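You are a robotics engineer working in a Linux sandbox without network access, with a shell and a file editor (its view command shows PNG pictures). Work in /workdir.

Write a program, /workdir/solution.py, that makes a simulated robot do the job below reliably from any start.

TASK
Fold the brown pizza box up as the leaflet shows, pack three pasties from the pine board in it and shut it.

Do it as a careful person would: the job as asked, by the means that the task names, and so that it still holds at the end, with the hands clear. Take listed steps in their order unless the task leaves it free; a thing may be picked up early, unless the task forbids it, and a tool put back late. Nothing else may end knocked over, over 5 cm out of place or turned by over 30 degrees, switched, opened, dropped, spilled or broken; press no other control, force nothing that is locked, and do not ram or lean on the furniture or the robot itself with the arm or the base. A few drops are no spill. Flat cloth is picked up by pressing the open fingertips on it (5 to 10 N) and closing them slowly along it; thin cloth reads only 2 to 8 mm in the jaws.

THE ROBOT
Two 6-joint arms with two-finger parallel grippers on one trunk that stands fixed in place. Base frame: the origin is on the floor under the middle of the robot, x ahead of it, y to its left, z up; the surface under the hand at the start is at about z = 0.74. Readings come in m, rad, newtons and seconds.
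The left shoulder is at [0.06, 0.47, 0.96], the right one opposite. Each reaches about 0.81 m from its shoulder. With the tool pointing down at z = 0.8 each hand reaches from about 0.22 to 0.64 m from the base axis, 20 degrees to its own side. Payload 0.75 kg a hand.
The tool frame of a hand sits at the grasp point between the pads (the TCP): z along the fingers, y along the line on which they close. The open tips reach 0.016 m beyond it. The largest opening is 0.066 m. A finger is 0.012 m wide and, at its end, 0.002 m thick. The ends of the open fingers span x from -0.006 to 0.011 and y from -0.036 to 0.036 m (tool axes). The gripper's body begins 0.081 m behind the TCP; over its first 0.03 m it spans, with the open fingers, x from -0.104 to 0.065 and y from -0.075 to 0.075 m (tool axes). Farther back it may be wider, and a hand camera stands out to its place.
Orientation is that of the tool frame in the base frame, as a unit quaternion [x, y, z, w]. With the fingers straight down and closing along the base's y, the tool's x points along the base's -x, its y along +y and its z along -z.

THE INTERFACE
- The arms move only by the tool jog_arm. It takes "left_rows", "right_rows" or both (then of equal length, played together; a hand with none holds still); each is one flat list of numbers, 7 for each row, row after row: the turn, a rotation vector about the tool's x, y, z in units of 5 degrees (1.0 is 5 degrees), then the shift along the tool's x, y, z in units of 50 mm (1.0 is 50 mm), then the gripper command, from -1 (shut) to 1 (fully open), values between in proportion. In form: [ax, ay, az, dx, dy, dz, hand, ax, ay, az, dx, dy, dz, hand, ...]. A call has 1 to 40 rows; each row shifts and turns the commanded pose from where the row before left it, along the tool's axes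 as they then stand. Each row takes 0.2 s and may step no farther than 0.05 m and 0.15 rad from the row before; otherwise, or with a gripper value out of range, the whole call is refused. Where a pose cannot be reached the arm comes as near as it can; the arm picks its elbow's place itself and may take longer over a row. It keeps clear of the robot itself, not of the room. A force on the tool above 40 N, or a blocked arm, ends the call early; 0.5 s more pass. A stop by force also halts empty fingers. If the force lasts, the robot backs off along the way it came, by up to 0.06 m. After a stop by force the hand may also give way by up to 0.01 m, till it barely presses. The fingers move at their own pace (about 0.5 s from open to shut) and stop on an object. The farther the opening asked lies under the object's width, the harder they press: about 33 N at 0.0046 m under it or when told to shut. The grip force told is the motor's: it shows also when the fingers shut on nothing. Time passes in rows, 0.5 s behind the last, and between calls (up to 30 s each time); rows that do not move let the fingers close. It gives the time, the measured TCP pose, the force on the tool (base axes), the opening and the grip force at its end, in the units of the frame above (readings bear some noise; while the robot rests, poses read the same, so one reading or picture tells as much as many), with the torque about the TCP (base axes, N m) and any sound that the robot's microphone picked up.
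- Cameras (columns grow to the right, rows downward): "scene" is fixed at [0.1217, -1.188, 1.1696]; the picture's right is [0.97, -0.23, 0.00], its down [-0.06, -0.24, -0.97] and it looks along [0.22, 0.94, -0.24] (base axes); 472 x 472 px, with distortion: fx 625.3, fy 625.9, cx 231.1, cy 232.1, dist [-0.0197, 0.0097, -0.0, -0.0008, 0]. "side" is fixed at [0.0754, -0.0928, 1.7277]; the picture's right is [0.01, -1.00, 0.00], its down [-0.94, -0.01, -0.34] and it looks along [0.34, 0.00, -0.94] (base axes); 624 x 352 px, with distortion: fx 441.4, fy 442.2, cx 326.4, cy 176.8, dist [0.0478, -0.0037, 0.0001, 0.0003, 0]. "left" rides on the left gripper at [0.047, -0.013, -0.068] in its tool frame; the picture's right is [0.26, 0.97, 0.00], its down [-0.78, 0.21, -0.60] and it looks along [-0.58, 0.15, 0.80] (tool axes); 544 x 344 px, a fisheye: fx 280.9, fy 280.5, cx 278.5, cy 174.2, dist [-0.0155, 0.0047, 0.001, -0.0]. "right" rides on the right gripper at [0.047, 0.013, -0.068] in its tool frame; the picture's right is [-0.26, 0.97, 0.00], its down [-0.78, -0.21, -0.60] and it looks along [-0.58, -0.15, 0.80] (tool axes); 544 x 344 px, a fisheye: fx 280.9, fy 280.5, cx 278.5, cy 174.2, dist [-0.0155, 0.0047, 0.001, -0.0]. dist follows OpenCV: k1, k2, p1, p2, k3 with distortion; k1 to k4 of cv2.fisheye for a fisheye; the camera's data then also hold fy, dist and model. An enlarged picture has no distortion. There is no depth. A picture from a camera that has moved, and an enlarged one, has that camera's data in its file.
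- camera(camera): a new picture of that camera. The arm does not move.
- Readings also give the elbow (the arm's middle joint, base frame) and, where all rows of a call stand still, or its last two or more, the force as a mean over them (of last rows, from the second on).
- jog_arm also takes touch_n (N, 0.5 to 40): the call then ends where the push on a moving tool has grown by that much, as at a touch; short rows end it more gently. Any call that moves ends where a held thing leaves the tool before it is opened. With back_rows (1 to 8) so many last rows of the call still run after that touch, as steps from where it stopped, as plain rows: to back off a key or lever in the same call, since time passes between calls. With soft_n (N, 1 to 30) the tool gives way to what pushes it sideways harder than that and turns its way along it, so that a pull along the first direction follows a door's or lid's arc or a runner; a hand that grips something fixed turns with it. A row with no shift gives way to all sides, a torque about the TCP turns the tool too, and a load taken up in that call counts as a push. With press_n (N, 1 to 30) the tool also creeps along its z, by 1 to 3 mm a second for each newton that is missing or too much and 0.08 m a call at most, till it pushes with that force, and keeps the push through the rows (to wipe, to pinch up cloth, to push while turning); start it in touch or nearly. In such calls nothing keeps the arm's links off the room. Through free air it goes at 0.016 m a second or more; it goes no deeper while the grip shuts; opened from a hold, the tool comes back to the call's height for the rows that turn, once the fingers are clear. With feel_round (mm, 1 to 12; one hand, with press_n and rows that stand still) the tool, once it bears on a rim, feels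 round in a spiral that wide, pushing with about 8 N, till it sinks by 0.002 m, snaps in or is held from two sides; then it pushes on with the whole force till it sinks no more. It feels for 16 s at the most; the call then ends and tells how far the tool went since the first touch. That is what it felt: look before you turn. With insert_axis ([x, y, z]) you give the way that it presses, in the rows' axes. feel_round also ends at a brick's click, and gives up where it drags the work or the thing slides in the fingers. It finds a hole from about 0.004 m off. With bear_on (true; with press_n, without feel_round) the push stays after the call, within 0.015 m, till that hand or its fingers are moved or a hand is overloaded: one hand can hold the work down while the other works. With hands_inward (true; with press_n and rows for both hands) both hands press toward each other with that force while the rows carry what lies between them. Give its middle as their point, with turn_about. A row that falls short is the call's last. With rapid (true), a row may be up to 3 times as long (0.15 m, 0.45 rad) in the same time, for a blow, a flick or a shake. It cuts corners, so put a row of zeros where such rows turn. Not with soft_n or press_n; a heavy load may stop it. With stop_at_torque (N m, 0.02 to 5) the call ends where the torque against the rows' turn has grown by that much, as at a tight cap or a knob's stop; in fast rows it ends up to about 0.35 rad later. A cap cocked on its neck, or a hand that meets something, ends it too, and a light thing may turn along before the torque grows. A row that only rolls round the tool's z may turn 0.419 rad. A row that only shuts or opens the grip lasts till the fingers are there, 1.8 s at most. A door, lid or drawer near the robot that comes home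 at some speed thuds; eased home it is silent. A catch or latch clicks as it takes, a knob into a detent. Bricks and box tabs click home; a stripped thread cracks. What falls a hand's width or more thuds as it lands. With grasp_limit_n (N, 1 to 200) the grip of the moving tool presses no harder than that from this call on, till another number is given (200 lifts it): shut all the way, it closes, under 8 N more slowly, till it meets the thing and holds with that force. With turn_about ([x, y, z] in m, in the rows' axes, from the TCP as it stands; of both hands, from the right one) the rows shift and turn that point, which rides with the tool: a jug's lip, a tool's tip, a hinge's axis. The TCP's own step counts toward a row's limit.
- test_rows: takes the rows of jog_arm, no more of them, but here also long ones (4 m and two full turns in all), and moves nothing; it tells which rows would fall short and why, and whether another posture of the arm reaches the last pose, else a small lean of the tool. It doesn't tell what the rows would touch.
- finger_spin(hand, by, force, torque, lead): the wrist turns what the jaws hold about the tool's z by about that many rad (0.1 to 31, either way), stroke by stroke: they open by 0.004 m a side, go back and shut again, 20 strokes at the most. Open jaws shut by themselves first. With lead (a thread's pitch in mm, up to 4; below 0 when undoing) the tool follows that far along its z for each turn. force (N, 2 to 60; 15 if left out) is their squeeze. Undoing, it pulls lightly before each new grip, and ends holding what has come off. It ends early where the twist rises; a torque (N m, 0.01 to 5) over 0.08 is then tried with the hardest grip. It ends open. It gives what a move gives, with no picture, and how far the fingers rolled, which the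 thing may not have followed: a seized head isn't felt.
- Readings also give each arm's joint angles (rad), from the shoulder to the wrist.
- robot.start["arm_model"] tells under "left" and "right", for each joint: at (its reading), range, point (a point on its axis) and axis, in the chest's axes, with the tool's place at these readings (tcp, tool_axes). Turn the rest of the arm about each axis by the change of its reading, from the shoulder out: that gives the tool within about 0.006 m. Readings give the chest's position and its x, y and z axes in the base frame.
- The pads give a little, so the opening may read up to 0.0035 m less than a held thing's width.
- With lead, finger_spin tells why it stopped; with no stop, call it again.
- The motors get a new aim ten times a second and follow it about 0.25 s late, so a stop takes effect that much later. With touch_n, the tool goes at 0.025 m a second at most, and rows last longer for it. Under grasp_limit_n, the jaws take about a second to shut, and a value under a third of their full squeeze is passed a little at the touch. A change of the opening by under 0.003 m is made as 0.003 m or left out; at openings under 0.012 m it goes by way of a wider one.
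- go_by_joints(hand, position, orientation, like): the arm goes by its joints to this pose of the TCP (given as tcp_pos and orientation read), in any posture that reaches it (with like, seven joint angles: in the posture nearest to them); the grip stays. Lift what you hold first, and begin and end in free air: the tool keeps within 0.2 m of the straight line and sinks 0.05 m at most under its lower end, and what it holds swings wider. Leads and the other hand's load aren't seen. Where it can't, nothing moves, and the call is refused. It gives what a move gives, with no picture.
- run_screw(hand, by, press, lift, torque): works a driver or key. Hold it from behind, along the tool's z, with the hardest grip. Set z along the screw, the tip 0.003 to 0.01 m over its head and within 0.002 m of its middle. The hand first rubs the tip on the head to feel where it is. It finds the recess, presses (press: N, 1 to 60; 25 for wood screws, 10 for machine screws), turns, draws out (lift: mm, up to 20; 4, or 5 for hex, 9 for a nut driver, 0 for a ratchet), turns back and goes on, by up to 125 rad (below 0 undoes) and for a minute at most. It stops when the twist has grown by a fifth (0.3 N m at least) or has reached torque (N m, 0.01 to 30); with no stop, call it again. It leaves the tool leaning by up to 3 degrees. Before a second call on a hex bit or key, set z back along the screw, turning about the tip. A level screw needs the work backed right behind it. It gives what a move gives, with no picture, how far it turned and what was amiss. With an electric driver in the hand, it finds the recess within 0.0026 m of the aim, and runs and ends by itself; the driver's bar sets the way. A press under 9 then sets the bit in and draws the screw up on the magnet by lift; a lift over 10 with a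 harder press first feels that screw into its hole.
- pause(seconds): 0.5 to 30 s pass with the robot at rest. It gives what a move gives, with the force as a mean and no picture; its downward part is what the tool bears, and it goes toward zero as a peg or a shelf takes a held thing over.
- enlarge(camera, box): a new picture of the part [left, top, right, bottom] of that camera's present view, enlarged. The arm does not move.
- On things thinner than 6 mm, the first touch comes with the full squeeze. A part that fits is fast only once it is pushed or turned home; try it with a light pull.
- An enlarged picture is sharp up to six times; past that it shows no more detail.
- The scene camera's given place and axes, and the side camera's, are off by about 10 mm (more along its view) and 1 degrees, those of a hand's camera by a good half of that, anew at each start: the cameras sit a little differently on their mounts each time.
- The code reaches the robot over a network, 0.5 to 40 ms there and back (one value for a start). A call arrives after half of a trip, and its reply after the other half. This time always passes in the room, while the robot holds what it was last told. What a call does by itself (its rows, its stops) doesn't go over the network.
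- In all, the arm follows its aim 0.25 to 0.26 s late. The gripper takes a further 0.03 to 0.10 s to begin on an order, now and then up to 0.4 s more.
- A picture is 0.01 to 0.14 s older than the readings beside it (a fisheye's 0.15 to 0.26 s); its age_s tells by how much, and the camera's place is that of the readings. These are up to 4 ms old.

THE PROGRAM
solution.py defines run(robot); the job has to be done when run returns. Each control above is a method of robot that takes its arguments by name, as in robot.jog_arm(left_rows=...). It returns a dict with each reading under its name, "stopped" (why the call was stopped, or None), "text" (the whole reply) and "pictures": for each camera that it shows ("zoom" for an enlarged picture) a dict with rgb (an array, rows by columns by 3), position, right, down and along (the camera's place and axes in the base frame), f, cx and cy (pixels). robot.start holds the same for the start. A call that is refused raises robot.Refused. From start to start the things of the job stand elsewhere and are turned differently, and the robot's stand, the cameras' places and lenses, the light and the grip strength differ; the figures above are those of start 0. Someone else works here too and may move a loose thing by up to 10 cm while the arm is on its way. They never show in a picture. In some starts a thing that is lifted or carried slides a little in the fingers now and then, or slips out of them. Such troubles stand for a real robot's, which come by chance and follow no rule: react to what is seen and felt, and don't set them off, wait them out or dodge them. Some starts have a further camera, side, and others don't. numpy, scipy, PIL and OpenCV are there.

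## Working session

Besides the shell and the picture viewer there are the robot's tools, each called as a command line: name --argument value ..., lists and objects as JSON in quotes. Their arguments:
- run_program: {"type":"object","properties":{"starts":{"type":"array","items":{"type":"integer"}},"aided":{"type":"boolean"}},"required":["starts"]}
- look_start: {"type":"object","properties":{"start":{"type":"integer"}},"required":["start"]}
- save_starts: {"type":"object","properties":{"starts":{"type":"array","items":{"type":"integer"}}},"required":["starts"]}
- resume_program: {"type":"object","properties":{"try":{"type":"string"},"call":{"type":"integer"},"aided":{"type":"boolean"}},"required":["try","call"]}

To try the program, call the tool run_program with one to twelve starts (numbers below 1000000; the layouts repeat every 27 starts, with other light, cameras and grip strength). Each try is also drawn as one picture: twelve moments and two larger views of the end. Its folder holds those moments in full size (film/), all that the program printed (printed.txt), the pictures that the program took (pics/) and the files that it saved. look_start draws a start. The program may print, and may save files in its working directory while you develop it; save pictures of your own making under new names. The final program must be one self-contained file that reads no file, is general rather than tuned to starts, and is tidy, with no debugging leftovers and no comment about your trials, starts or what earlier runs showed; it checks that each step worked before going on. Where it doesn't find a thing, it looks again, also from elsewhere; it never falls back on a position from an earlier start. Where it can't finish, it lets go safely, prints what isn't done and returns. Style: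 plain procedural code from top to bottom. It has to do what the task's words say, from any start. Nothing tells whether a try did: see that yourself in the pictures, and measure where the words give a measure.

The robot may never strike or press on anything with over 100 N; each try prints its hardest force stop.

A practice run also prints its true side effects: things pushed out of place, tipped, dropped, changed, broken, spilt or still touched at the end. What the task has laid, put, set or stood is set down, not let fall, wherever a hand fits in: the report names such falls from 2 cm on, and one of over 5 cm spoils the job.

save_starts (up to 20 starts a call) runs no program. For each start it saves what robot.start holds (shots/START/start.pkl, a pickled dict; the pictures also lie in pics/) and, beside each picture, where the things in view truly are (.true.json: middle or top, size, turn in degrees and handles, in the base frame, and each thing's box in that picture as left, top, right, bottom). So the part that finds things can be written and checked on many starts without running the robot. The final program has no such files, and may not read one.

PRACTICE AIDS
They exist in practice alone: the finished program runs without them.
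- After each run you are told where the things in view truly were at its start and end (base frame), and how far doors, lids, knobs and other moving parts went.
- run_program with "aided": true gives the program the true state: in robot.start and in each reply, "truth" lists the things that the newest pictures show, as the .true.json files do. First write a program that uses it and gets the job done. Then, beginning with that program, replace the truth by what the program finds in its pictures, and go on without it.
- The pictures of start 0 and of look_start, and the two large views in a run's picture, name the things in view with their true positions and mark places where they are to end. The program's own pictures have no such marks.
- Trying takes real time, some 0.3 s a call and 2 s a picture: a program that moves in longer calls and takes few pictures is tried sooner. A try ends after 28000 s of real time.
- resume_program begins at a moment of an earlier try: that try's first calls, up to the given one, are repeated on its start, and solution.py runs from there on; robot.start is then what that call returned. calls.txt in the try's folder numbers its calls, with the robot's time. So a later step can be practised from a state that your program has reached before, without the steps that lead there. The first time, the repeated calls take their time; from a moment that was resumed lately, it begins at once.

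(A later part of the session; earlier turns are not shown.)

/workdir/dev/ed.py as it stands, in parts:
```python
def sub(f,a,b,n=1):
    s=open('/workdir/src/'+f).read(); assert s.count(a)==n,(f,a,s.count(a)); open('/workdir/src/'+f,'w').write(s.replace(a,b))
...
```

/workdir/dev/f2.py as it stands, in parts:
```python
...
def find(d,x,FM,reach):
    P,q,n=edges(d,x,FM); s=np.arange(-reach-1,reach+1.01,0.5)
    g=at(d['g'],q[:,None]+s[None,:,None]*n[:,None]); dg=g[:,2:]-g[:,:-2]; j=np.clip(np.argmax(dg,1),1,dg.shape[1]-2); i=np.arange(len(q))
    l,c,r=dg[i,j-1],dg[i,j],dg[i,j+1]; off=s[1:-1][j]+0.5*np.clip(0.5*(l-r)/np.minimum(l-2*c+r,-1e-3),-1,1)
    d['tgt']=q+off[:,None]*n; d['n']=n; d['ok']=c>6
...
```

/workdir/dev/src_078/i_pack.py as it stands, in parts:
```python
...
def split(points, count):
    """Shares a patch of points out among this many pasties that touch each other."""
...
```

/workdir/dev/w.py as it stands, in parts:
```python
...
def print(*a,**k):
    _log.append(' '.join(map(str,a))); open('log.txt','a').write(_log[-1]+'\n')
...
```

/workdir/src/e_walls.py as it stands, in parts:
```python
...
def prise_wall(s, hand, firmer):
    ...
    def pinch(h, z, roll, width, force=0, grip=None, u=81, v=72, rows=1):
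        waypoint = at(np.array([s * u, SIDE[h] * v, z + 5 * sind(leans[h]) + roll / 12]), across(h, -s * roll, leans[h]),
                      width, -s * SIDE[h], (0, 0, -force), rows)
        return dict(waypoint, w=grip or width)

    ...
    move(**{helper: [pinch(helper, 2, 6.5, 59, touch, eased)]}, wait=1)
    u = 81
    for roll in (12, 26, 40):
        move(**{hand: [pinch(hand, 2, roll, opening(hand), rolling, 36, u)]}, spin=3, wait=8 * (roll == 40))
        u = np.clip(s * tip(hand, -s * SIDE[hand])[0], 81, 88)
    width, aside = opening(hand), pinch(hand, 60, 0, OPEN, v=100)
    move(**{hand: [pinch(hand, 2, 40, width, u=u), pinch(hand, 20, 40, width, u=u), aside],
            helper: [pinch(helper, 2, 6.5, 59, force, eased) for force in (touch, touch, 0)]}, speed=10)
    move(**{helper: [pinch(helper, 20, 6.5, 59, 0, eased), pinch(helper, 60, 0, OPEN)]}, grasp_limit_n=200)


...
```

run_program --starts '[236,232,303,305,307,309]' --aided true

```text
start 236: the program ran to its end; ended at 524 s after 253 calls; force stops 1, the hardest at 40 N; side effects: none; picture: runs/085_start236/film.png
truly, at the start (base frame, m): brown pizza box middle [0.4, 0.013, 0.741], turned -13.0 degrees; pasty middle [0.313, -0.337, 0.764], turned -82.0 degrees; brown pizza box inside top [0.4, 0.015, 0.743], turned -13.0 degrees; pasty middle [0.393, -0.335, 0.764], turned -93.0 degrees; pasty middle [0.473, -0.333, 0.764], turned -85.0 degrees; brown pizza box left side middle [0.287, 0.039, 0.741], turned to 0.0 degrees (shut 90.0, open 0.0); brown pizza box left front ear middle [0.26, -0.081, 0.741], turned to -0.0 degrees (shut 90.0, open 0.0); brown pizza box front wall middle [0.373, -0.105, 0.741], turned to -0.0 degrees (shut 90.0, open 0.0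); brown pizza box wall top middle [0.367, -0.131, 0.741], turned to -0.0 degrees (shut 90.0, open 0.0); brown pizza box inner wall middle [0.361, -0.158, 0.741], turned to 0.0 degrees (shut 90.0, open 0.0); brown pizza box left back ear middle [0.314, 0.156, 0.741], turned to 0.0 degrees (shut 90.0, open 0.0); pine board middle [0.393, -0.335, 0.746], turned -88.0 degrees; brown pizza box back wall middle [0.426, 0.131, 0.741], turned to -0.0 degrees (shut 90.0, open 0.0); brown pizza box right side middle [0.513, -0.012, 0.741], turned to 0.0 degrees (shut 90.0, open 0.0); brown pizza box right front ear middle [0.485, -0.132, 0.741], turned to -0.0 degrees (shut 90.0, open 0.0); brown pizza box right back ear middle [0.539, 0.105, 0.741], turned to 0.0 degrees (shut 90.0, open 0.0)
truly, at the end (base frame, m): brown pizza box middle [0.396, 0.01, 0.741], turned -1.0 degrees; pasty middle [0.313, -0.337, 0.764], turned -82.0 degrees; brown pizza box inside top [0.396, 0.012, 0.743], turned -1.0 degrees; pasty middle [0.393, -0.335, 0.764], turned -93.0 degrees; pasty middle [0.473, -0.333, 0.764], turned -85.0 degrees; brown pizza box wall top middle [0.395, -0.083, 0.79], turned to 89.5 degrees (shut 90.0, open 0.0); brown pizza box lid flap middle [0.399, 0.318, 0.865], turned to -6.2 degrees (shut 90.0, open 0.0); brown pizza box inner wall middle [0.395, -0.079, 0.766], turned to 89.7 degrees (shut 90.0, open 0.0); brown pizza box front wall middle [0.395, -0.087, 0.766], turned to 89.4 degrees (shut 90.0, open 0.0); brown pizza box left side middle [0.304, 0.011, 0.766], turned to 89.2 degrees (shut 90.0, open 0.0); brown pizza box left front ear middle [0.332, -0.082, 0.766], turned to 89.6 degrees (shut 90.0, open 0.0); brown pizza box right front ear middle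 [0.457, -0.084, 0.766], turned to 89.6 degrees (shut 90.0, open 0.0); brown pizza box right side middle [0.488, 0.009, 0.766], turned to 89.2 degrees (shut 90.0, open 0.0); brown pizza box left back ear middle [0.332, 0.106, 0.766], turned to 86.3 degrees (shut 90.0, open 0.0); brown pizza box right back ear middle [0.462, 0.108, 0.766], turned to 78.9 degrees (shut 90.0, open 0.0); brown pizza box back wall middle [0.397, 0.131, 0.743], turned to 4.1 degrees (shut 90.0, open 0.0)
truly, parts that move: brown pizza box left side turns from 90 (shut) to 0 (open) degrees: 0 at the start, 0 to 147.1 on the way, 89.2 at the end; brown pizza box left front ear turns from 90 (shut) to 0 (open) degrees: -0 at the start, -29 to 151.1 on the way, 89.6 at the end; brown pizza box front wall turns from 90 (shut) to 0 (open) degrees: -0 at the start, -0 to 90.5 on the way, 89.4 at the end; brown pizza box wall top turns from 90 (shut) to 0 (open) degrees: -0 at the start, -0 to 97.7 on the way, 89.5 at the end; brown pizza box inner wall turns from 90 (shut) to 0 (open) degrees: 0 at the start, 0 to 108.9 on the way, 89.7 at the end; brown pizza box left back ear turns from 90 (shut) to 0 (open) degrees: 0 at the start, -29.1 to 167.8 on the way, 86.3 at the end; brown pizza box back wall turns from 90 (shut) to 0 (open) degrees: -0 at the start, -0.3 to 17.8 on the way, 4.1 at the end; brown pizza box right side turns from 90 (shut) to 0 (open) degrees: 0 at the start, 0 to 142.9 on the way, 89.2 at the end

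start 232: the program ran to its end; ended at 395 s after 205 calls; force stops 1, the hardest at 40 N; side effects: none; picture: runs/085_start232/film.png
truly, at the start (base frame, m): brown pizza box middle [0.376, 0.008, 0.741], turned -22.0 degrees; pasty middle [0.373, -0.308, 0.764], turned -85.0 degrees; brown pizza box inside top [0.377, 0.01, 0.743], turned -22.0 degrees; pasty middle [0.533, -0.311, 0.764], turned -88.0 degrees; pasty middle [0.453, -0.31, 0.764], turned -96.0 degrees; brown pizza box left side middle [0.269, 0.052, 0.741], turned to 0.0 degrees (shut 90.0, open 0.0); brown pizza box left front ear middle [0.223, -0.062, 0.741], turned to -0.0 degrees (shut 90.0, open 0.0); brown pizza box front wall middle [0.331, -0.104, 0.741], turned to -0.0 degrees (shut 90.0, open 0.0); brown pizza box wall top middle [0.32, -0.129, 0.741], turned to -0.0 degrees (shut 90.0, open 0.0); brown pizza box inner wall middle [0.31, -0.154, 0.741], turned to 0.0 degrees (shut 90.0, open 0.0); brown pizza box left back ear middle [0.314, 0.163, 0.741], turned to 0.0 degrees (shut 90.0, open 0.0); brown pizza box back wall middle [0.421, 0.12, 0.741], turned to -0.0 degrees (shut 90.0, open 0.0); brown pizza box right side middle [0.483, -0.035, 0.741], turned to 0.0 degrees (shut 90.0, open 0.0); brown pizza box right front ear middle [0.437, -0.149, 0.741], turned to -0.0 degrees (shut 90.0, open 0.0); pine board middle [0.453, -0.31, 0.746], turned -91.0 degrees; brown pizza box right back ear middle [0.528, 0.076, 0.741], turned to 0.0 degrees (shut 90.0, open 0.0)
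truly, at the end (base frame, m): brown pizza box middle [0.402, 0.017, 0.741], turned 0.0 degrees; pasty middle [0.373, -0.308, 0.764], turned -85.0 degrees; brown pizza box inside top [0.402, 0.018, 0.743], turned 0.0 degrees; pasty middle [0.533, -0.311, 0.764], turned -88.0 degrees; pasty middle [0.453, -0.31, 0.764], turned -96.0 degrees; brown pizza box lid flap middle [0.403, 0.291, 0.902], turned to 1.4 degrees (shut 90.0, open 0.0); brown pizza box wall top middle [0.402, -0.077, 0.79], turned to 90.4 degrees (shut 90.0, open 0.0); brown pizza box lid middle [0.403, 0.22, 0.817], turned to 44.0 degrees (shut 90.0, open 0.0); brown pizza box left lid wing middle [0.297, 0.222, 0.819], turned to 0.4 degrees (shut 90.0, open 0.0); brown pizza box inner wall middle [0.402, -0.073, 0.766], turned to 88.7 degrees (shut 90.0, open 0.0); brown pizza box front wall middle [0.402, -0.08, 0.766], turned to 89.4 degrees (shut 90.0, open 0.0); brown pizza box left front ear middle [0.339, -0.076, 0.766], turned to 89.6 degrees (shut 90.0, open 0.0); brown pizza box right front ear middle [0.465, -0.077, 0.766], turned to 89.6 degrees (shut 90.0, open 0.0); brown pizza box left side middle [0.311, 0.017, 0.766], turned to 89.3 degrees (shut 90.0, open 0.0); brown pizza box right lid wing middle [0.509, 0.222, 0.819], turned to 0.4 degrees (shut 90.0, open 0.0); brown pizza box right side middle [0.494, 0.016, 0.766], turned to 89.2 degrees (shut 90.0, open 0.0)
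truly, parts that move: brown pizza box left side turns from 90 (shut) to 0 (open) degrees: 0 at the start, 0 to 144.6 on the way, 89.3 at the end; brown pizza box left front ear turns from 90 (shut) to 0 (open) degrees: -0 at the start, -21.3 to 156.9 on the way, 89.6 at the end; brown pizza box front wall turns from 90 (shut) to 0 (open) degrees: -0 at the start, -0 to 90.3 on the way, 89.4 at the end; brown pizza box wall top turns from 90 (shut) to 0 (open) degrees: -0 at the start, -0 to 97.7 on the way, 90.4 at the end; brown pizza box inner wall turns from 90 (shut) to 0 (open) degrees: 0 at the start, 0 to 108.8 on the way, 88.7 at the end; brown pizza box left back ear turns from 90 (shut) to 0 (open) degrees: 0 at the start, -23.4 to 163 on the way, 81.5 at the end; brown pizza box back wall turns from 90 (shut) to 0 (open) degrees: -0 at the start, -0.3 to 6 on the way, 6 at the end; brown pizza box right side turns from 90 (shut) to 0 (open) degrees: 0 at the start, 0 to 140.9 on the way, 89.2 at the end

start 303: the program ran to its end; ended at 385 s after 194 calls; force stops 0; side effects: none; picture: runs/085_start303/film.png
truly, at the start (base frame, m): brown pizza box middle [0.399, 0.026, 0.741], turned -18.0 degrees; pasty middle [0.357, -0.295, 0.764], turned -86.0 degrees; brown pizza box inside top [0.399, 0.028, 0.743], turned -18.0 degrees; pasty middle [0.516, -0.301, 0.764], turned -89.0 degrees; pasty middle [0.436, -0.298, 0.764], turned -97.0 degrees; pine board middle [0.436, -0.298, 0.746], turned -92.0 degrees; brown pizza box left side middle [0.289, 0.063, 0.741], turned to 0.0 degrees (shut 90.0, open 0.0); brown pizza box inner wall middle [0.344, -0.14, 0.741], turned to 0.0 degrees (shut 90.0, open 0.0); brown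 pizza box left front ear middle [0.251, -0.054, 0.741], turned to -0.0 degrees (shut 90.0, open 0.0); brown pizza box right front ear middle [0.47, -0.126, 0.741], turned to -0.0 degrees (shut 90.0, open 0.0); brown pizza box wall top middle [0.352, -0.114, 0.741], turned to -0.0 degrees (shut 90.0, open 0.0); brown pizza box front wall middle [0.361, -0.088, 0.741], turned to -0.0 degrees (shut 90.0, open 0.0); brown pizza box left back ear middle [0.327, 0.177, 0.741], turned to 0.0 degrees (shut 90.0, open 0.0); brown pizza box back wall middle [0.437, 0.141, 0.741], turned to -0.0 degrees (shut 90.0, open 0.0); brown pizza box right side middle [0.509, -0.01, 0.741], turned to 0.0 degrees (shut 90.0, open 0.0); brown pizza box left lid wing middle [0.374, 0.287, 0.741], turned to 0.0 degrees (shut 90.0, open 0.0)
truly, at the end (base frame, m): brown pizza box middle [0.403, 0.021, 0.741], turned 1.0 degrees; pasty middle [0.357, -0.295, 0.764], turned -86.0 degrees; brown pizza box inside top [0.403, 0.022, 0.743], turned 1.0 degrees; pasty middle [0.516, -0.301, 0.764], turned -89.0 degrees; pasty middle [0.436, -0.298, 0.764], turned -97.0 degrees; brown pizza box lid flap middle [0.396, 0.295, 0.899], turned to 1.3 degrees (shut 90.0, open 0.0); brown pizza box wall top middle [0.405, -0.073, 0.79], turned to 89.6 degrees (shut 90.0, open 0.0); brown pizza box lid middle [0.398, 0.224, 0.814], turned to 47.6 degrees (shut 90.0, open 0.0); brown pizza box inner wall middle [0.405, -0.069, 0.766], turned to 89.6 degrees (shut 90.0, open 0.0); brown pizza box front wall middle [0.405, -0.076, 0.766], turned to 89.4 degrees (shut 90.0, open 0.0); brown pizza box left front ear middle [0.342, -0.074, 0.766], turned to 89.6 degrees (shut 90.0, open 0.0); brown pizza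 box left lid wing middle [0.292, 0.223, 0.816], turned to 0.3 degrees (shut 90.0, open 0.0); brown pizza box right front ear middle [0.468, -0.071, 0.766], turned to 89.6 degrees (shut 90.0, open 0.0); brown pizza box left side middle [0.311, 0.018, 0.766], turned to 89.2 degrees (shut 90.0, open 0.0); brown pizza box right lid wing middle [0.504, 0.228, 0.816], turned to 0.3 degrees (shut 90.0, open 0.0); brown pizza box right side middle [0.495, 0.023, 0.766], turned to 89.1 degrees (shut 90.0, open 0.0)
truly, parts that move: brown pizza box left side turns from 90 (shut) to 0 (open) degrees: 0 at the start, 0 to 144.4 on the way, 89.2 at the end; brown pizza box inner wall turns from 90 (shut) to 0 (open) degrees: 0 at the start, 0 to 111.7 on the way, 89.6 at the end; brown pizza box left front ear turns from 90 (shut) to 0 (open) degrees: -0 at the start, -22.9 to 150.4 on the way, 89.6 at the end; brown pizza box right front ear turns from 90 (shut) to 0 (open) degrees: -0 at the start, -15.2 to 167.4 on the way, 89.6 at the end; brown pizza box wall top turns from 90 (shut) to 0 (open) degrees: -0 at the start, -0 to 98 on the way, 89.6 at the end; brown pizza box front wall turns from 90 (shut) to 0 (open) degrees: -0 at the start, -0 to 90.5 on the way, 89.4 at the end; brown pizza box left back ear turns from 90 (shut) to 0 (open) degrees: 0 at the start, -22.8 to 154.7 on the way, 80.6 at the end; brown pizza box back wall turns from 90 (shut) to 0 (open) degrees: -0 at the start, -0.4 to 2.4 on the way, 2.4 at the end

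start 305: the program ran to its end; ended at 460 s after 237 calls; force stops 0; side effects: none; picture: runs/085_start305/film.png
truly, at the start (base frame, m): brown pizza box middle [0.404, 0.031, 0.741], turned 1.0 degrees; pasty middle [0.43, -0.31, 0.764], turned -107.0 degrees; brown pizza box inside top [0.404, 0.033, 0.743], turned 1.0 degrees; pasty middle [0.508, -0.326, 0.764], turned -99.0 degrees; pasty middle [0.352, -0.294, 0.764], turned -96.0 degrees; brown pizza box left side middle [0.289, 0.029, 0.741], turned to 0.0 degrees (shut 90.0, open 0.0); brown pizza box left back ear middle [0.287, 0.149, 0.741], turned to 0.0 degrees (shut 90.0, open 0.0); brown pizza box back wall middle [0.402, 0.152, 0.741], turned to -0.0 degrees (shut 90.0, open 0.0); pine board middle [0.43, -0.31, 0.746], turned -102.0 degrees; brown pizza box front wall middle [0.406, -0.09, 0.741], turned to -0.0 degrees (shut 90.0, open 0.0); brown pizza box left front ear middle [0.291, -0.093, 0.741], turned to -0.0 degrees (shut 90.0, open 0.0); brown pizza box right side middle [0.52, 0.033, 0.741], turned to 0.0 degrees (shut 90.0, open 0.0); brown pizza box wall top middle [0.407, -0.117, 0.741], turned to -0.0 degrees (shut 90.0, open 0.0); brown pizza box right back ear middle [0.518, 0.153, 0.741], turned to 0.0 degrees (shut 90.0, open 0.0); brown pizza box inner wall middle [0.407, -0.144, 0.741], turned to 0.0 degrees (shut 90.0, open 0.0); brown pizza box lid middle [0.4, 0.267, 0.741], turned to 0.0 degrees (shut 90.0, open 0.0)
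truly, at the end (base frame, m): brown pizza box middle [0.394, 0.015, 0.741], turned -1.0 degrees; pasty middle [0.43, -0.31, 0.764], turned -107.0 degrees; brown pizza box inside top [0.394, 0.016, 0.743], turned -1.0 degrees; pasty middle [0.508, -0.326, 0.764], turned -99.0 degrees; pasty middle [0.352, -0.294, 0.764], turned -96.0 degrees; brown pizza box wall top middle [0.393, -0.079, 0.79], turned to 90.0 degrees (shut 90.0, open 0.0); brown pizza box lid flap middle [0.397, 0.314, 0.876], turned to 1.3 degrees (shut 90.0, open 0.0); brown pizza box inner wall middle [0.393, -0.075, 0.766], turned to 89.2 degrees (shut 90.0, open 0.0); brown pizza box front wall middle [0.393, -0.082, 0.766], turned to 89.4 degrees (shut 90.0, open 0.0); brown pizza box left side middle [0.302, 0.016, 0.766], turned to 89.2 degrees (shut 90.0, open 0.0); brown pizza box left front ear middle [0.33, -0.078, 0.766], turned to 89.6 degrees (shut 90.0, open 0.0); brown pizza box right front ear middle [0.456, -0.079, 0.766], turned to 89.6 degrees (shut 90.0, open 0.0); brown pizza box right side middle [0.486, 0.014, 0.766], turned to 89.2 degrees (shut 90.0, open 0.0); brown pizza box left back ear middle [0.33, 0.113, 0.766], turned to 81.1 degrees (shut 90.0, open 0.0); brown pizza box right back ear middle [0.46, 0.111, 0.766], turned to 80.7 degrees (shut 90.0, open 0.0); brown pizza box back wall middle [0.395, 0.135, 0.743], turned to 4.8 degrees (shut 90.0, open 0.0)
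truly, parts that move: brown pizza box left side turns from 90 (shut) to 0 (open) degrees: 0 at the start, 0 to 146.4 on the way, 89.2 at the end; brown pizza box left back ear turns from 90 (shut) to 0 (open) degrees: 0 at the start, -27.9 to 161 on the way, 81.1 at the end; brown pizza box back wall turns from 90 (shut) to 0 (open) degrees: -0 at the start, -0.3 to 22.2 on the way, 4.8 at the end; brown pizza box front wall turns from 90 (shut) to 0 (open) degrees: -0 at the start, -0 to 90.5 on the way, 89.4 at the end; brown pizza box left front ear turns from 90 (shut) to 0 (open) degrees: -0 at the start, -27.9 to 150.4 on the way, 89.6 at the end; brown pizza box right side turns from 90 (shut) to 0 (open) degrees: 0 at the start, 0 to 140.6 on the way, 89.2 at the end; brown pizza box wall top turns from 90 (shut) to 0 (open) degrees: -0 at the start, -0.3 to 97.4 on the way, 90 at the end; brown pizza box right back ear turns from 90 (shut) to 0 (open) degrees: 0 at the start, -12.6 to 160.6 on the way, 80.7 at the end

start 307: the program ran to its end; ended at 389 s after 198 calls; force stops 0; side effects: none; picture: runs/085_start307/film.png
truly, at the start (base frame, m): brown pizza box middle [0.374, -0.042, 0.741], turned -24.0 degrees; pasty middle [0.289, -0.34, 0.764], turned -81.0 degrees; brown pizza box inside top [0.375, -0.04, 0.743], turned -24.0 degrees; pasty middle [0.449, -0.333, 0.764], turned -84.0 degrees; pasty middle [0.369, -0.336, 0.764], turned -92.0 degrees; brown pizza box left side middle [0.268, 0.005, 0.741], turned to 0.0 degrees (shut 90.0, open 0.0); brown pizza box left front ear middle [0.219, -0.107, 0.741], turned to -0.0 degrees (shut 90.0, open 0.0); brown pizza box front wall middle [0.325, -0.152,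 0.741], turned to -0.0 degrees (shut 90.0, open 0.0); brown pizza box wall top middle [0.314, -0.177, 0.741], turned to -0.0 degrees (shut 90.0, open 0.0); brown pizza box inner wall middle [0.303, -0.202, 0.741], turned to 0.0 degrees (shut 90.0, open 0.0); brown pizza box left back ear middle [0.317, 0.115, 0.741], turned to 0.0 degrees (shut 90.0, open 0.0); brown pizza box back wall middle [0.423, 0.069, 0.741], turned to -0.0 degrees (shut 90.0, open 0.0); brown pizza box right side middle [0.48, -0.089, 0.741], turned to 0.0 degrees (shut 90.0, open 0.0); brown pizza box right front ear middle [0.43, -0.201, 0.741], turned to -0.0 degrees (shut 90.0, open 0.0); pine board middle [0.369, -0.336, 0.746], turned -87.0 degrees; brown pizza box right back ear middle [0.528, 0.021, 0.741], turned to 0.0 degrees (shut 90.0, open 0.0)
truly, at the end (base frame, m): brown pizza box middle [0.407, 0.019, 0.741], turned 0.0 degrees; pasty middle [0.289, -0.34, 0.764], turned -81.0 degrees; brown pizza box inside top [0.407, 0.021, 0.743], turned 0.0 degrees; pasty middle [0.449, -0.333, 0.764], turned -84.0 degrees; pasty middle [0.369, -0.336, 0.764], turned -92.0 degrees; brown pizza box lid flap middle [0.408, 0.292, 0.904], turned to 1.3 degrees (shut 90.0, open 0.0); brown pizza box wall top middle [0.407, -0.074, 0.79], turned to 89.3 degrees (shut 90.0, open 0.0); brown pizza box lid middle [0.408, 0.222, 0.818], turned to 43.6 degrees (shut 90.0, open 0.0); brown pizza box left lid wing middle [0.302, 0.224, 0.821], turned to 0.3 degrees (shut 90.0, open 0.0); brown pizza box inner wall middle [0.407, -0.07, 0.766], turned to 89.9 degrees (shut 90.0, open 0.0); brown pizza box front wall middle [0.407, -0.077, 0.766], turned to 89.4 degrees (shut 90.0, open 0.0);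 brown pizza box left front ear middle [0.345, -0.074, 0.766], turned to 89.6 degrees (shut 90.0, open 0.0); brown pizza box right front ear middle [0.47, -0.074, 0.766], turned to 89.6 degrees (shut 90.0, open 0.0); brown pizza box left side middle [0.316, 0.02, 0.766], turned to 89.2 degrees (shut 90.0, open 0.0); brown pizza box right lid wing middle [0.514, 0.224, 0.821], turned to 0.3 degrees (shut 90.0, open 0.0); brown pizza box right side middle [0.499, 0.019, 0.766], turned to 89.1 degrees (shut 90.0, open 0.0)
truly, parts that move: brown pizza box left side turns from 90 (shut) to 0 (open) degrees: 0 at the start, 0 to 145.3 on the way, 89.2 at the end; brown pizza box left front ear turns from 90 (shut) to 0 (open) degrees: -0 at the start, -25.2 to 154.5 on the way, 89.6 at the end; brown pizza box front wall turns from 90 (shut) to 0 (open) degrees: -0 at the start, -0 to 90.5 on the way, 89.4 at the end; brown pizza box wall top turns from 90 (shut) to 0 (open) degrees: -0 at the start, -0.2 to 97.1 on the way, 89.3 at the end; brown pizza box inner wall turns from 90 (shut) to 0 (open) degrees: 0 at the start, -0.2 to 110.9 on the way, 89.9 at the end; brown pizza box left back ear turns from 90 (shut) to 0 (open) degrees: 0 at the start, -25.3 to 159.7 on the way, 82.3 at the end; brown pizza box back wall turns from 90 (shut) to 0 (open) degrees: -0 at the start, -0.3 to 7 on the way, 7 at the end; brown pizza box right side turns from 90 (shut) to 0 (open) degrees: 0 at the start, 0 to 141.9 on the way, 89.1 at the end

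start 309: the program ran to its end; ended at 382 s after 190 calls; force stops 0; side effects: none; picture: runs/085_start309/film.png
truly, at the start (base frame, m): brown pizza box middle [0.407, 0.0, 0.741], turned 10.0 degrees; pasty middle [0.424, -0.296, 0.764], turned -95.0 degrees; brown pizza box inside top [0.407, 0.002, 0.743], turned 10.0 degrees; pasty middle [0.344, -0.297, 0.764], turned -84.0 degrees; pasty middle [0.504, -0.296, 0.764], turned -87.0 degrees; brown pizza box left side middle [0.293, -0.019, 0.741], turned to 0.0 degrees (shut 90.0, open 0.0); pine board middle [0.424, -0.296, 0.746], turned -90.0 degrees; brown pizza box left back ear middle [0.273, 0.099, 0.741], turned to 0.0 degrees (shut 90.0, open 0.0); brown pizza box left front ear middle [0.314, -0.14, 0.741], turned to -0.0 degrees (shut 90.0, open 0.0); brown pizza box back wall middle [0.387, 0.119, 0.741], turned to -0.0 degrees (shut 90.0, open 0.0); brown pizza box inner wall middle [0.437, -0.172, 0.741], turned to 0.0 degrees (shut 90.0, open 0.0); brown pizza box front wall middle [0.428, -0.119, 0.741], turned to -0.0 degrees (shut 90.0, open 0.0); brown pizza box wall top middle [0.432, -0.146, 0.741], turned to -0.0 degrees (shut 90.0, open 0.0); brown pizza box left lid wing middle [0.262, 0.218, 0.741], turned to 0.0 degrees (shut 90.0, open 0.0); brown pizza box lid middle [0.367, 0.233, 0.741], turned to 0.0 degrees (shut 90.0, open 0.0); brown pizza box right side middle [0.521, 0.02, 0.741], turned to 0.0 degrees (shut 90.0, open 0.0)
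truly, at the end (base frame, m): brown pizza box middle [0.4, 0.03, 0.741], turned 0.0 degrees; pasty middle [0.424, -0.296, 0.764], turned -95.0 degrees; brown pizza box inside top [0.4, 0.031, 0.743], turned 0.0 degrees; pasty middle [0.344, -0.297, 0.764], turned -84.0 degrees; pasty middle [0.504, -0.296, 0.764], turned -87.0 degrees; brown pizza box lid flap middle [0.401, 0.318, 0.887], turned to 1.4 degrees (shut 90.0, open 0.0); brown pizza box wall top middle [0.399, -0.064, 0.79], turned to 89.6 degrees (shut 90.0, open 0.0); brown pizza box inner wall middle [0.399, -0.06, 0.766], turned to 89.5 degrees (shut 90.0, open 0.0); brown pizza box front wall middle [0.399, -0.067, 0.766], turned to 89.4 degrees (shut 90.0, open 0.0); brown pizza box left front ear middle [0.336, -0.063, 0.766], turned to 89.6 degrees (shut 90.0, open 0.0); brown pizza box lid middle [0.4, 0.24, 0.808], turned to 41.5 degrees (shut 90.0, open 0.0); brown pizza box left lid wing middle [0.295, 0.242, 0.811], turned to 0.2 degrees (shut 90.0, open 0.0); brown pizza box right front ear middle [0.462, -0.064, 0.766], turned to 89.6 degrees (shut 90.0, open 0.0); brown pizza box left side middle [0.308, 0.03, 0.766], turned to 89.2 degrees (shut 90.0, open 0.0); brown pizza box right side middle [0.491, 0.029, 0.766], turned to 89.2 degrees (shut 90.0, open 0.0); brown pizza box right lid wing middle [0.506, 0.241, 0.811], turned to 0.5 degrees (shut 90.0, open 0.0)
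truly, parts that move: brown pizza box left side turns from 90 (shut) to 0 (open) degrees: 0 at the start, 0 to 144.8 on the way, 89.2 at the end; brown pizza box left back ear turns from 90 (shut) to 0 (open) degrees: 0 at the start, -24.1 to 152.6 on the way, 79.5 at the end; brown pizza box left front ear turns from 90 (shut) to 0 (open) degrees: -0 at the start, -23.9 to 150.5 on the way, 89.6 at the end; brown pizza box back wall turns from 90 (shut) to 0 (open) degrees: -0 at the start, -0.5 to 3.1 on the way, 3.1 at the end; brown pizza box inner wall turns from 90 (shut) to 0 (open) degrees: 0 at the start, 0 to 111.3 on the way, 89.5 at the end; brown pizza box front wall turns from 90 (shut) to 0 (open) degrees: -0 at the start, -0 to 90.5 on the way, 89.4 at the end; brown pizza box wall top turns from 90 (shut) to 0 (open) degrees: -0 at the start, -0.1 to 97.2 on the way, 89.6 at the end; brown pizza box left lid wing turns from 90 (shut) to 0 (open) degrees: 0 at the start, 0 to 0.2 on the way, 0.2 at the end
```

```bash
cd /workdir && sed -i "s/'   felt','   sees'/'   felt','   grip','   under','   sees'/" dev/an.py && python dev/an.py 085; grep -h 'grip the .* wing' runs/085*/log.txt | awk '$NF>3{printf "%s ",$NF}'
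```

```text
== 085_start232 repeats {}
   prise_wall-1#2  43 stopped in row 7 (left hand): the force on the tool passed its limit at 40 N (the readings are from af
   prise_wall-1#2 prise_wall: stopped in row 7 (left hand): the force on the tool passed its limit at 40 N (the readings are from after the stop); the commanded pose is
   raise_lid#16 est 196 FAILED back=36 [(134,42),(55,32),(118,87),(43,97)]
   raise_lid#16 est 196 FAILED back=36 [(55,31),(134,42),(42,191),(118,87)]
   raise_lid#16 est 199 FAILED back=36 [(136,50),(63,62),(137,91),(106,9)]
   raise_lid#16 est 199 FAILED back=36 [(108,8),(123,72),(105,10),(123,72)]
   raise_lid#16 Stopped, because the box was not recognised. Not done: raise the back wall and the lid; fold the wings and the flap; pack the pasties; shut the box
   max err 5 at lock_front#13; ['ne=86 nfe=84 nbe=82 fa=83 ffe=89 fbe=80'] fr=89 ri=90 in=89 ba=6 li=44 ne=89 nfe=90 
== 085_start236 repeats {'roll_wing-1': 2, 'squeeze_wing-1': 3}
   roll_wing-1#18 roll_wing: the near wing is not in the jaws
   squeeze_wing-1#21 squeeze_wing: the near wing is not in the jaws
   squeeze_wing-1#22 squeeze_wing: the near wing is not in the jaws
   squeeze_wing-1#22  230 stopped in row 2 (right hand): the force on the tool passed its limit at 40 N (the readings are from 
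   squeeze_wing-1#22 Withdrawing: stopped in row 2 (right hand): the force on the tool passed its limit at 40 N (the readings are from after the stop); the commanded pose 
   squeeze_wing-1#23 squeeze_wing: the near wing is not in the jaws
   squeeze_wing-1#23 Stopped, because the near wing does not fold. Not done: fold the wings and the flap; pack the pasties; shut the box
   max err 8 at squeeze_wing-1#22; ['ne=87 nfe=81 nbe=87 fa=85 ffe=87 fbe=79'] fr=89 ri=90 in=90 ba=4 li=31 fl=-6 ne=89 n
== 085_start303 repeats {}
   raise_lid#16 est 185 FAILED back=36 [(141,45),(46,28),(136,76),(44,97)]
   raise_lid#16 est 185 FAILED back=36 [(39,74),(141,45),(42,235),(136,76)]
   raise_lid#16 est 188 FAILED back=36 [(144,48),(63,67),(134,64),(57,123)]
   raise_lid#16 est 188 FAILED back=36 [(99,8),(127,72),(99,10),(127,69)]
   raise_lid#16 Stopped, because the box was not recognised. Not done: raise the back wall and the lid; fold the wings and the flap; pack the pasties; shut the box
   max err 8 at lock_front#13; ['ne=86 nfe=80 nbe=81 fa=84 ffe=88 fbe=78'] fr=89 ri=90 in=90 ba=2 li=48 ne=89 nfe=90 
== 085_start305 repeats {'roll_wing-1': 3}
   lock_front#13  150 stopped in row 8 (right hand): the held thing left the tool; the commanded pose is now the measured o
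   raise_lid#16 est 180 FAILED back=36 [(135,42),(59,31),(124,65),(53,81)]
   raise_lid#16 est 180 FAILED back=36 [(57,14),(116,72),(49,85),(124,65)]
   roll_wing-1#18 roll_wing: the near wing is not in the jaws
   roll_wing-1#18 est 196 FAILED near wing=-0 [(145,39),(60,40),(145,39),(61,42)]
   roll_wing-1#18 est 196 FAILED near wing=-0 [(46,55),(145,39),(48,53),(145,39)]
   roll_wing-1#19 roll_wing: the near wing is not in the jaws
   roll_wing-1#20 roll_wing: the near wing is not in the jaws
   roll_wing-1#20 Stopped, because the near wing does not fold. Not done: fold the wings and the flap; pack the pasties; shut the box
   max err 8 at lock_front#13; ['ne=87 nfe=80 nbe=81 fa=83 ffe=87 fbe=81'] fr=89 ri=90 in=89 ba=5 li=36 ne=89 nfe=90 
== 085_start307 repeats {}
   raise_lid#16 est 189 FAILED back=36 [(137,42),(57,29),(120,89),(53,76)]
   raise_lid#16 est 189 FAILED back=36 [(46,63),(137,42),(41,93),(120,89)]
   raise_lid#16 est 192 FAILED back=36 [(127,44),(70,36),(117,66),(85,2)]
   raise_lid#16 est 192 FAILED back=36 [(84,2),(112,70),(85,3),(112,70)]
   raise_lid#16 Stopped, because the box was not recognised. Not done: raise the back wall and the lid; fold the wings and the flap; pack the pasties; shut the box
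   max err 4 at lock_front#13; ['ne=86 nfe=83 nbe=83 fa=84 ffe=86 fbe=81'] fr=89 ri=89 in=90 ba=7 li=44 ne=89 nfe=90 
== 085_start309 repeats {}
   lock_front#13  151 stopped in row 8 (right hand): the held thing left the tool; the commanded pose is now the measured o
   raise_lid#16 est 181 FAILED back=36 [(143,40),(51,34),(128,70),(70,14)]
   raise_lid#16 est 181 FAILED back=36 [(68,12),(118,71),(54,194),(128,70)]
   raise_lid#16 est 184 FAILED back=36 [(138,48),(71,38),(138,67),(31,108)]
   raise_lid#16 est 184 FAILED back=36 [(104,12),(112,62),(102,11),(113,62)]
   raise_lid#16 Stopped, because the box was not recognised. Not done: raise the back wall and the lid; fold the wings and the flap; pack the pasties; shut the box
   max err 13 at lock_front#13; ['ne=86 nfe=81 nbe=80 fa=83 ffe=86 fbe=84'] fr=89 ri=90 in=90 ba=3 li=42 ne=89 nfe=90 
3.7 3.8 
```

```bash
cd /workdir && python - <<'E'
exec(open('dev/ed.py').read())
sub('e_walls.py',"pinch(helper, 60, 0, OPEN)]}, grasp_limit_n=200)","pinch(helper, 60, 0, OPEN)], hand: [aside]}, grasp_limit_n=200)")
E
cat > dev/ears.py <<'E'
import sys,re,glob
for d in [d for r in sys.argv[1:] for d in sorted(glob.glob(f'/workdir/runs/{r}*/log.txt'))]:
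    t=open(d).read(); i=t.find('[raise_lid')
    if i<0: continue
    f=lambda l:' '.join(re.findall(r'\b(?:ba|li|nbe|fbe)=\S+',l))
    a=[l for l in t[:i].split('\n') if l.startswith('   true')]; b=[l for l in t[i:].split('\n') if l.startswith('   true')]
    print(d.split('/')[-2],f(a[-1]) if a else '','->',f(b[0]) if b else '','| est',re.findall(r'(?:near|far) back ear=(\d+)',t[:i])[-2:])
E
python dev/ears.py 05 06 07 085
```

```text
059_start0 nbe=83.4 fbe=83.9 -> nbe=84.7 fbe=84.5 | est ['82', '82']
062_start1 nbe=83 fbe=81 -> ba=8 li=41 nbe=83 fbe=81 | est ['82', '82']
062_start2 nbe=82 fbe=82 -> ba=22 li=25 nbe=82 fbe=83 | est ['82', '82']
062_start4 nbe=86 fbe=85 -> ba=37 nbe=86 fbe=85 | est ['82', '81']
062_start5 nbe=82 fbe=84 -> ba=37 li=2 nbe=84 fbe=84 | est ['82', '82']
065_start1 nbe=89 fbe=84 -> ba=37 nbe=89 fbe=85 | est ['89', '89']
065_start5 nbe=88 fbe=87 -> ba=36 nbe=89 fbe=87 | est ['89', '89']
065_start6 nbe=88 fbe=87 -> ba=37 nbe=88 fbe=87 | est ['89', '89']
065_start7 nbe=88 fbe=87 -> ba=37 nbe=89 fbe=88 | est ['89', '89']
067_start10 nbe=88 fbe=87 -> ba=37 nbe=88 fbe=87 | est ['89', '88']
067_start11 nbe=89 fbe=88 -> ba=37 nbe=89 fbe=89 | est ['89', '89']
067_start13 nbe=89 fbe=88 -> ba=36 nbe=89 fbe=88 | est ['89', '89']
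067_start14 nbe=88 fbe=84 -> ba=36 nbe=88 fbe=84 | est ['89', '89']
067_start15 nbe=87 fbe=89 -> ba=36 nbe=87 fbe=89 | est ['89', '89']
067_start16 nbe=88 fbe=88 -> ba=37 nbe=88 fbe=88 | est ['89', '89']
067_start17 nbe=88 fbe=88 -> ba=36 nbe=88 fbe=88 | est ['89', '88']
067_start18 nbe=88 fbe=88 -> ba=36 nbe=88 fbe=88 | est ['89', '89']
074_start1 nbe=89 fbe=85 -> ba=37 nbe=89 fbe=86 | est ['89', '89']
074_start127 nbe=85 fbe=87 -> ba=36 nbe=85 fbe=87 | est ['89', '89']
074_start22 nbe=88 fbe=88 -> ba=37 nbe=88 fbe=88 | est ['89', '89']
074_start23 nbe=88 fbe=89 -> ba=37 nbe=89 fbe=89 | est ['89', '89']
085_start232 nbe=82 fbe=80 -> ba=6 li=44 nbe=82 fbe=80 | est ['88', '89']
085_start236 nbe=87 fbe=79 -> li=30 nbe=87 fbe=79 | est ['89', '89']
085_start303 nbe=81 fbe=78 -> ba=2 li=48 nbe=81 fbe=78 | est ['89', '89']
085_start305 nbe=81 fbe=81 -> ba=7 li=43 nbe=81 fbe=81 | est ['89', '89']
085_start307 nbe=82 fbe=81 -> ba=7 li=44 nbe=82 fbe=81 | est ['89', '88']
085_start309 nbe=79 fbe=84 -> ba=3 li=42 nbe=80 fbe=84 | est ['89', '89']
```

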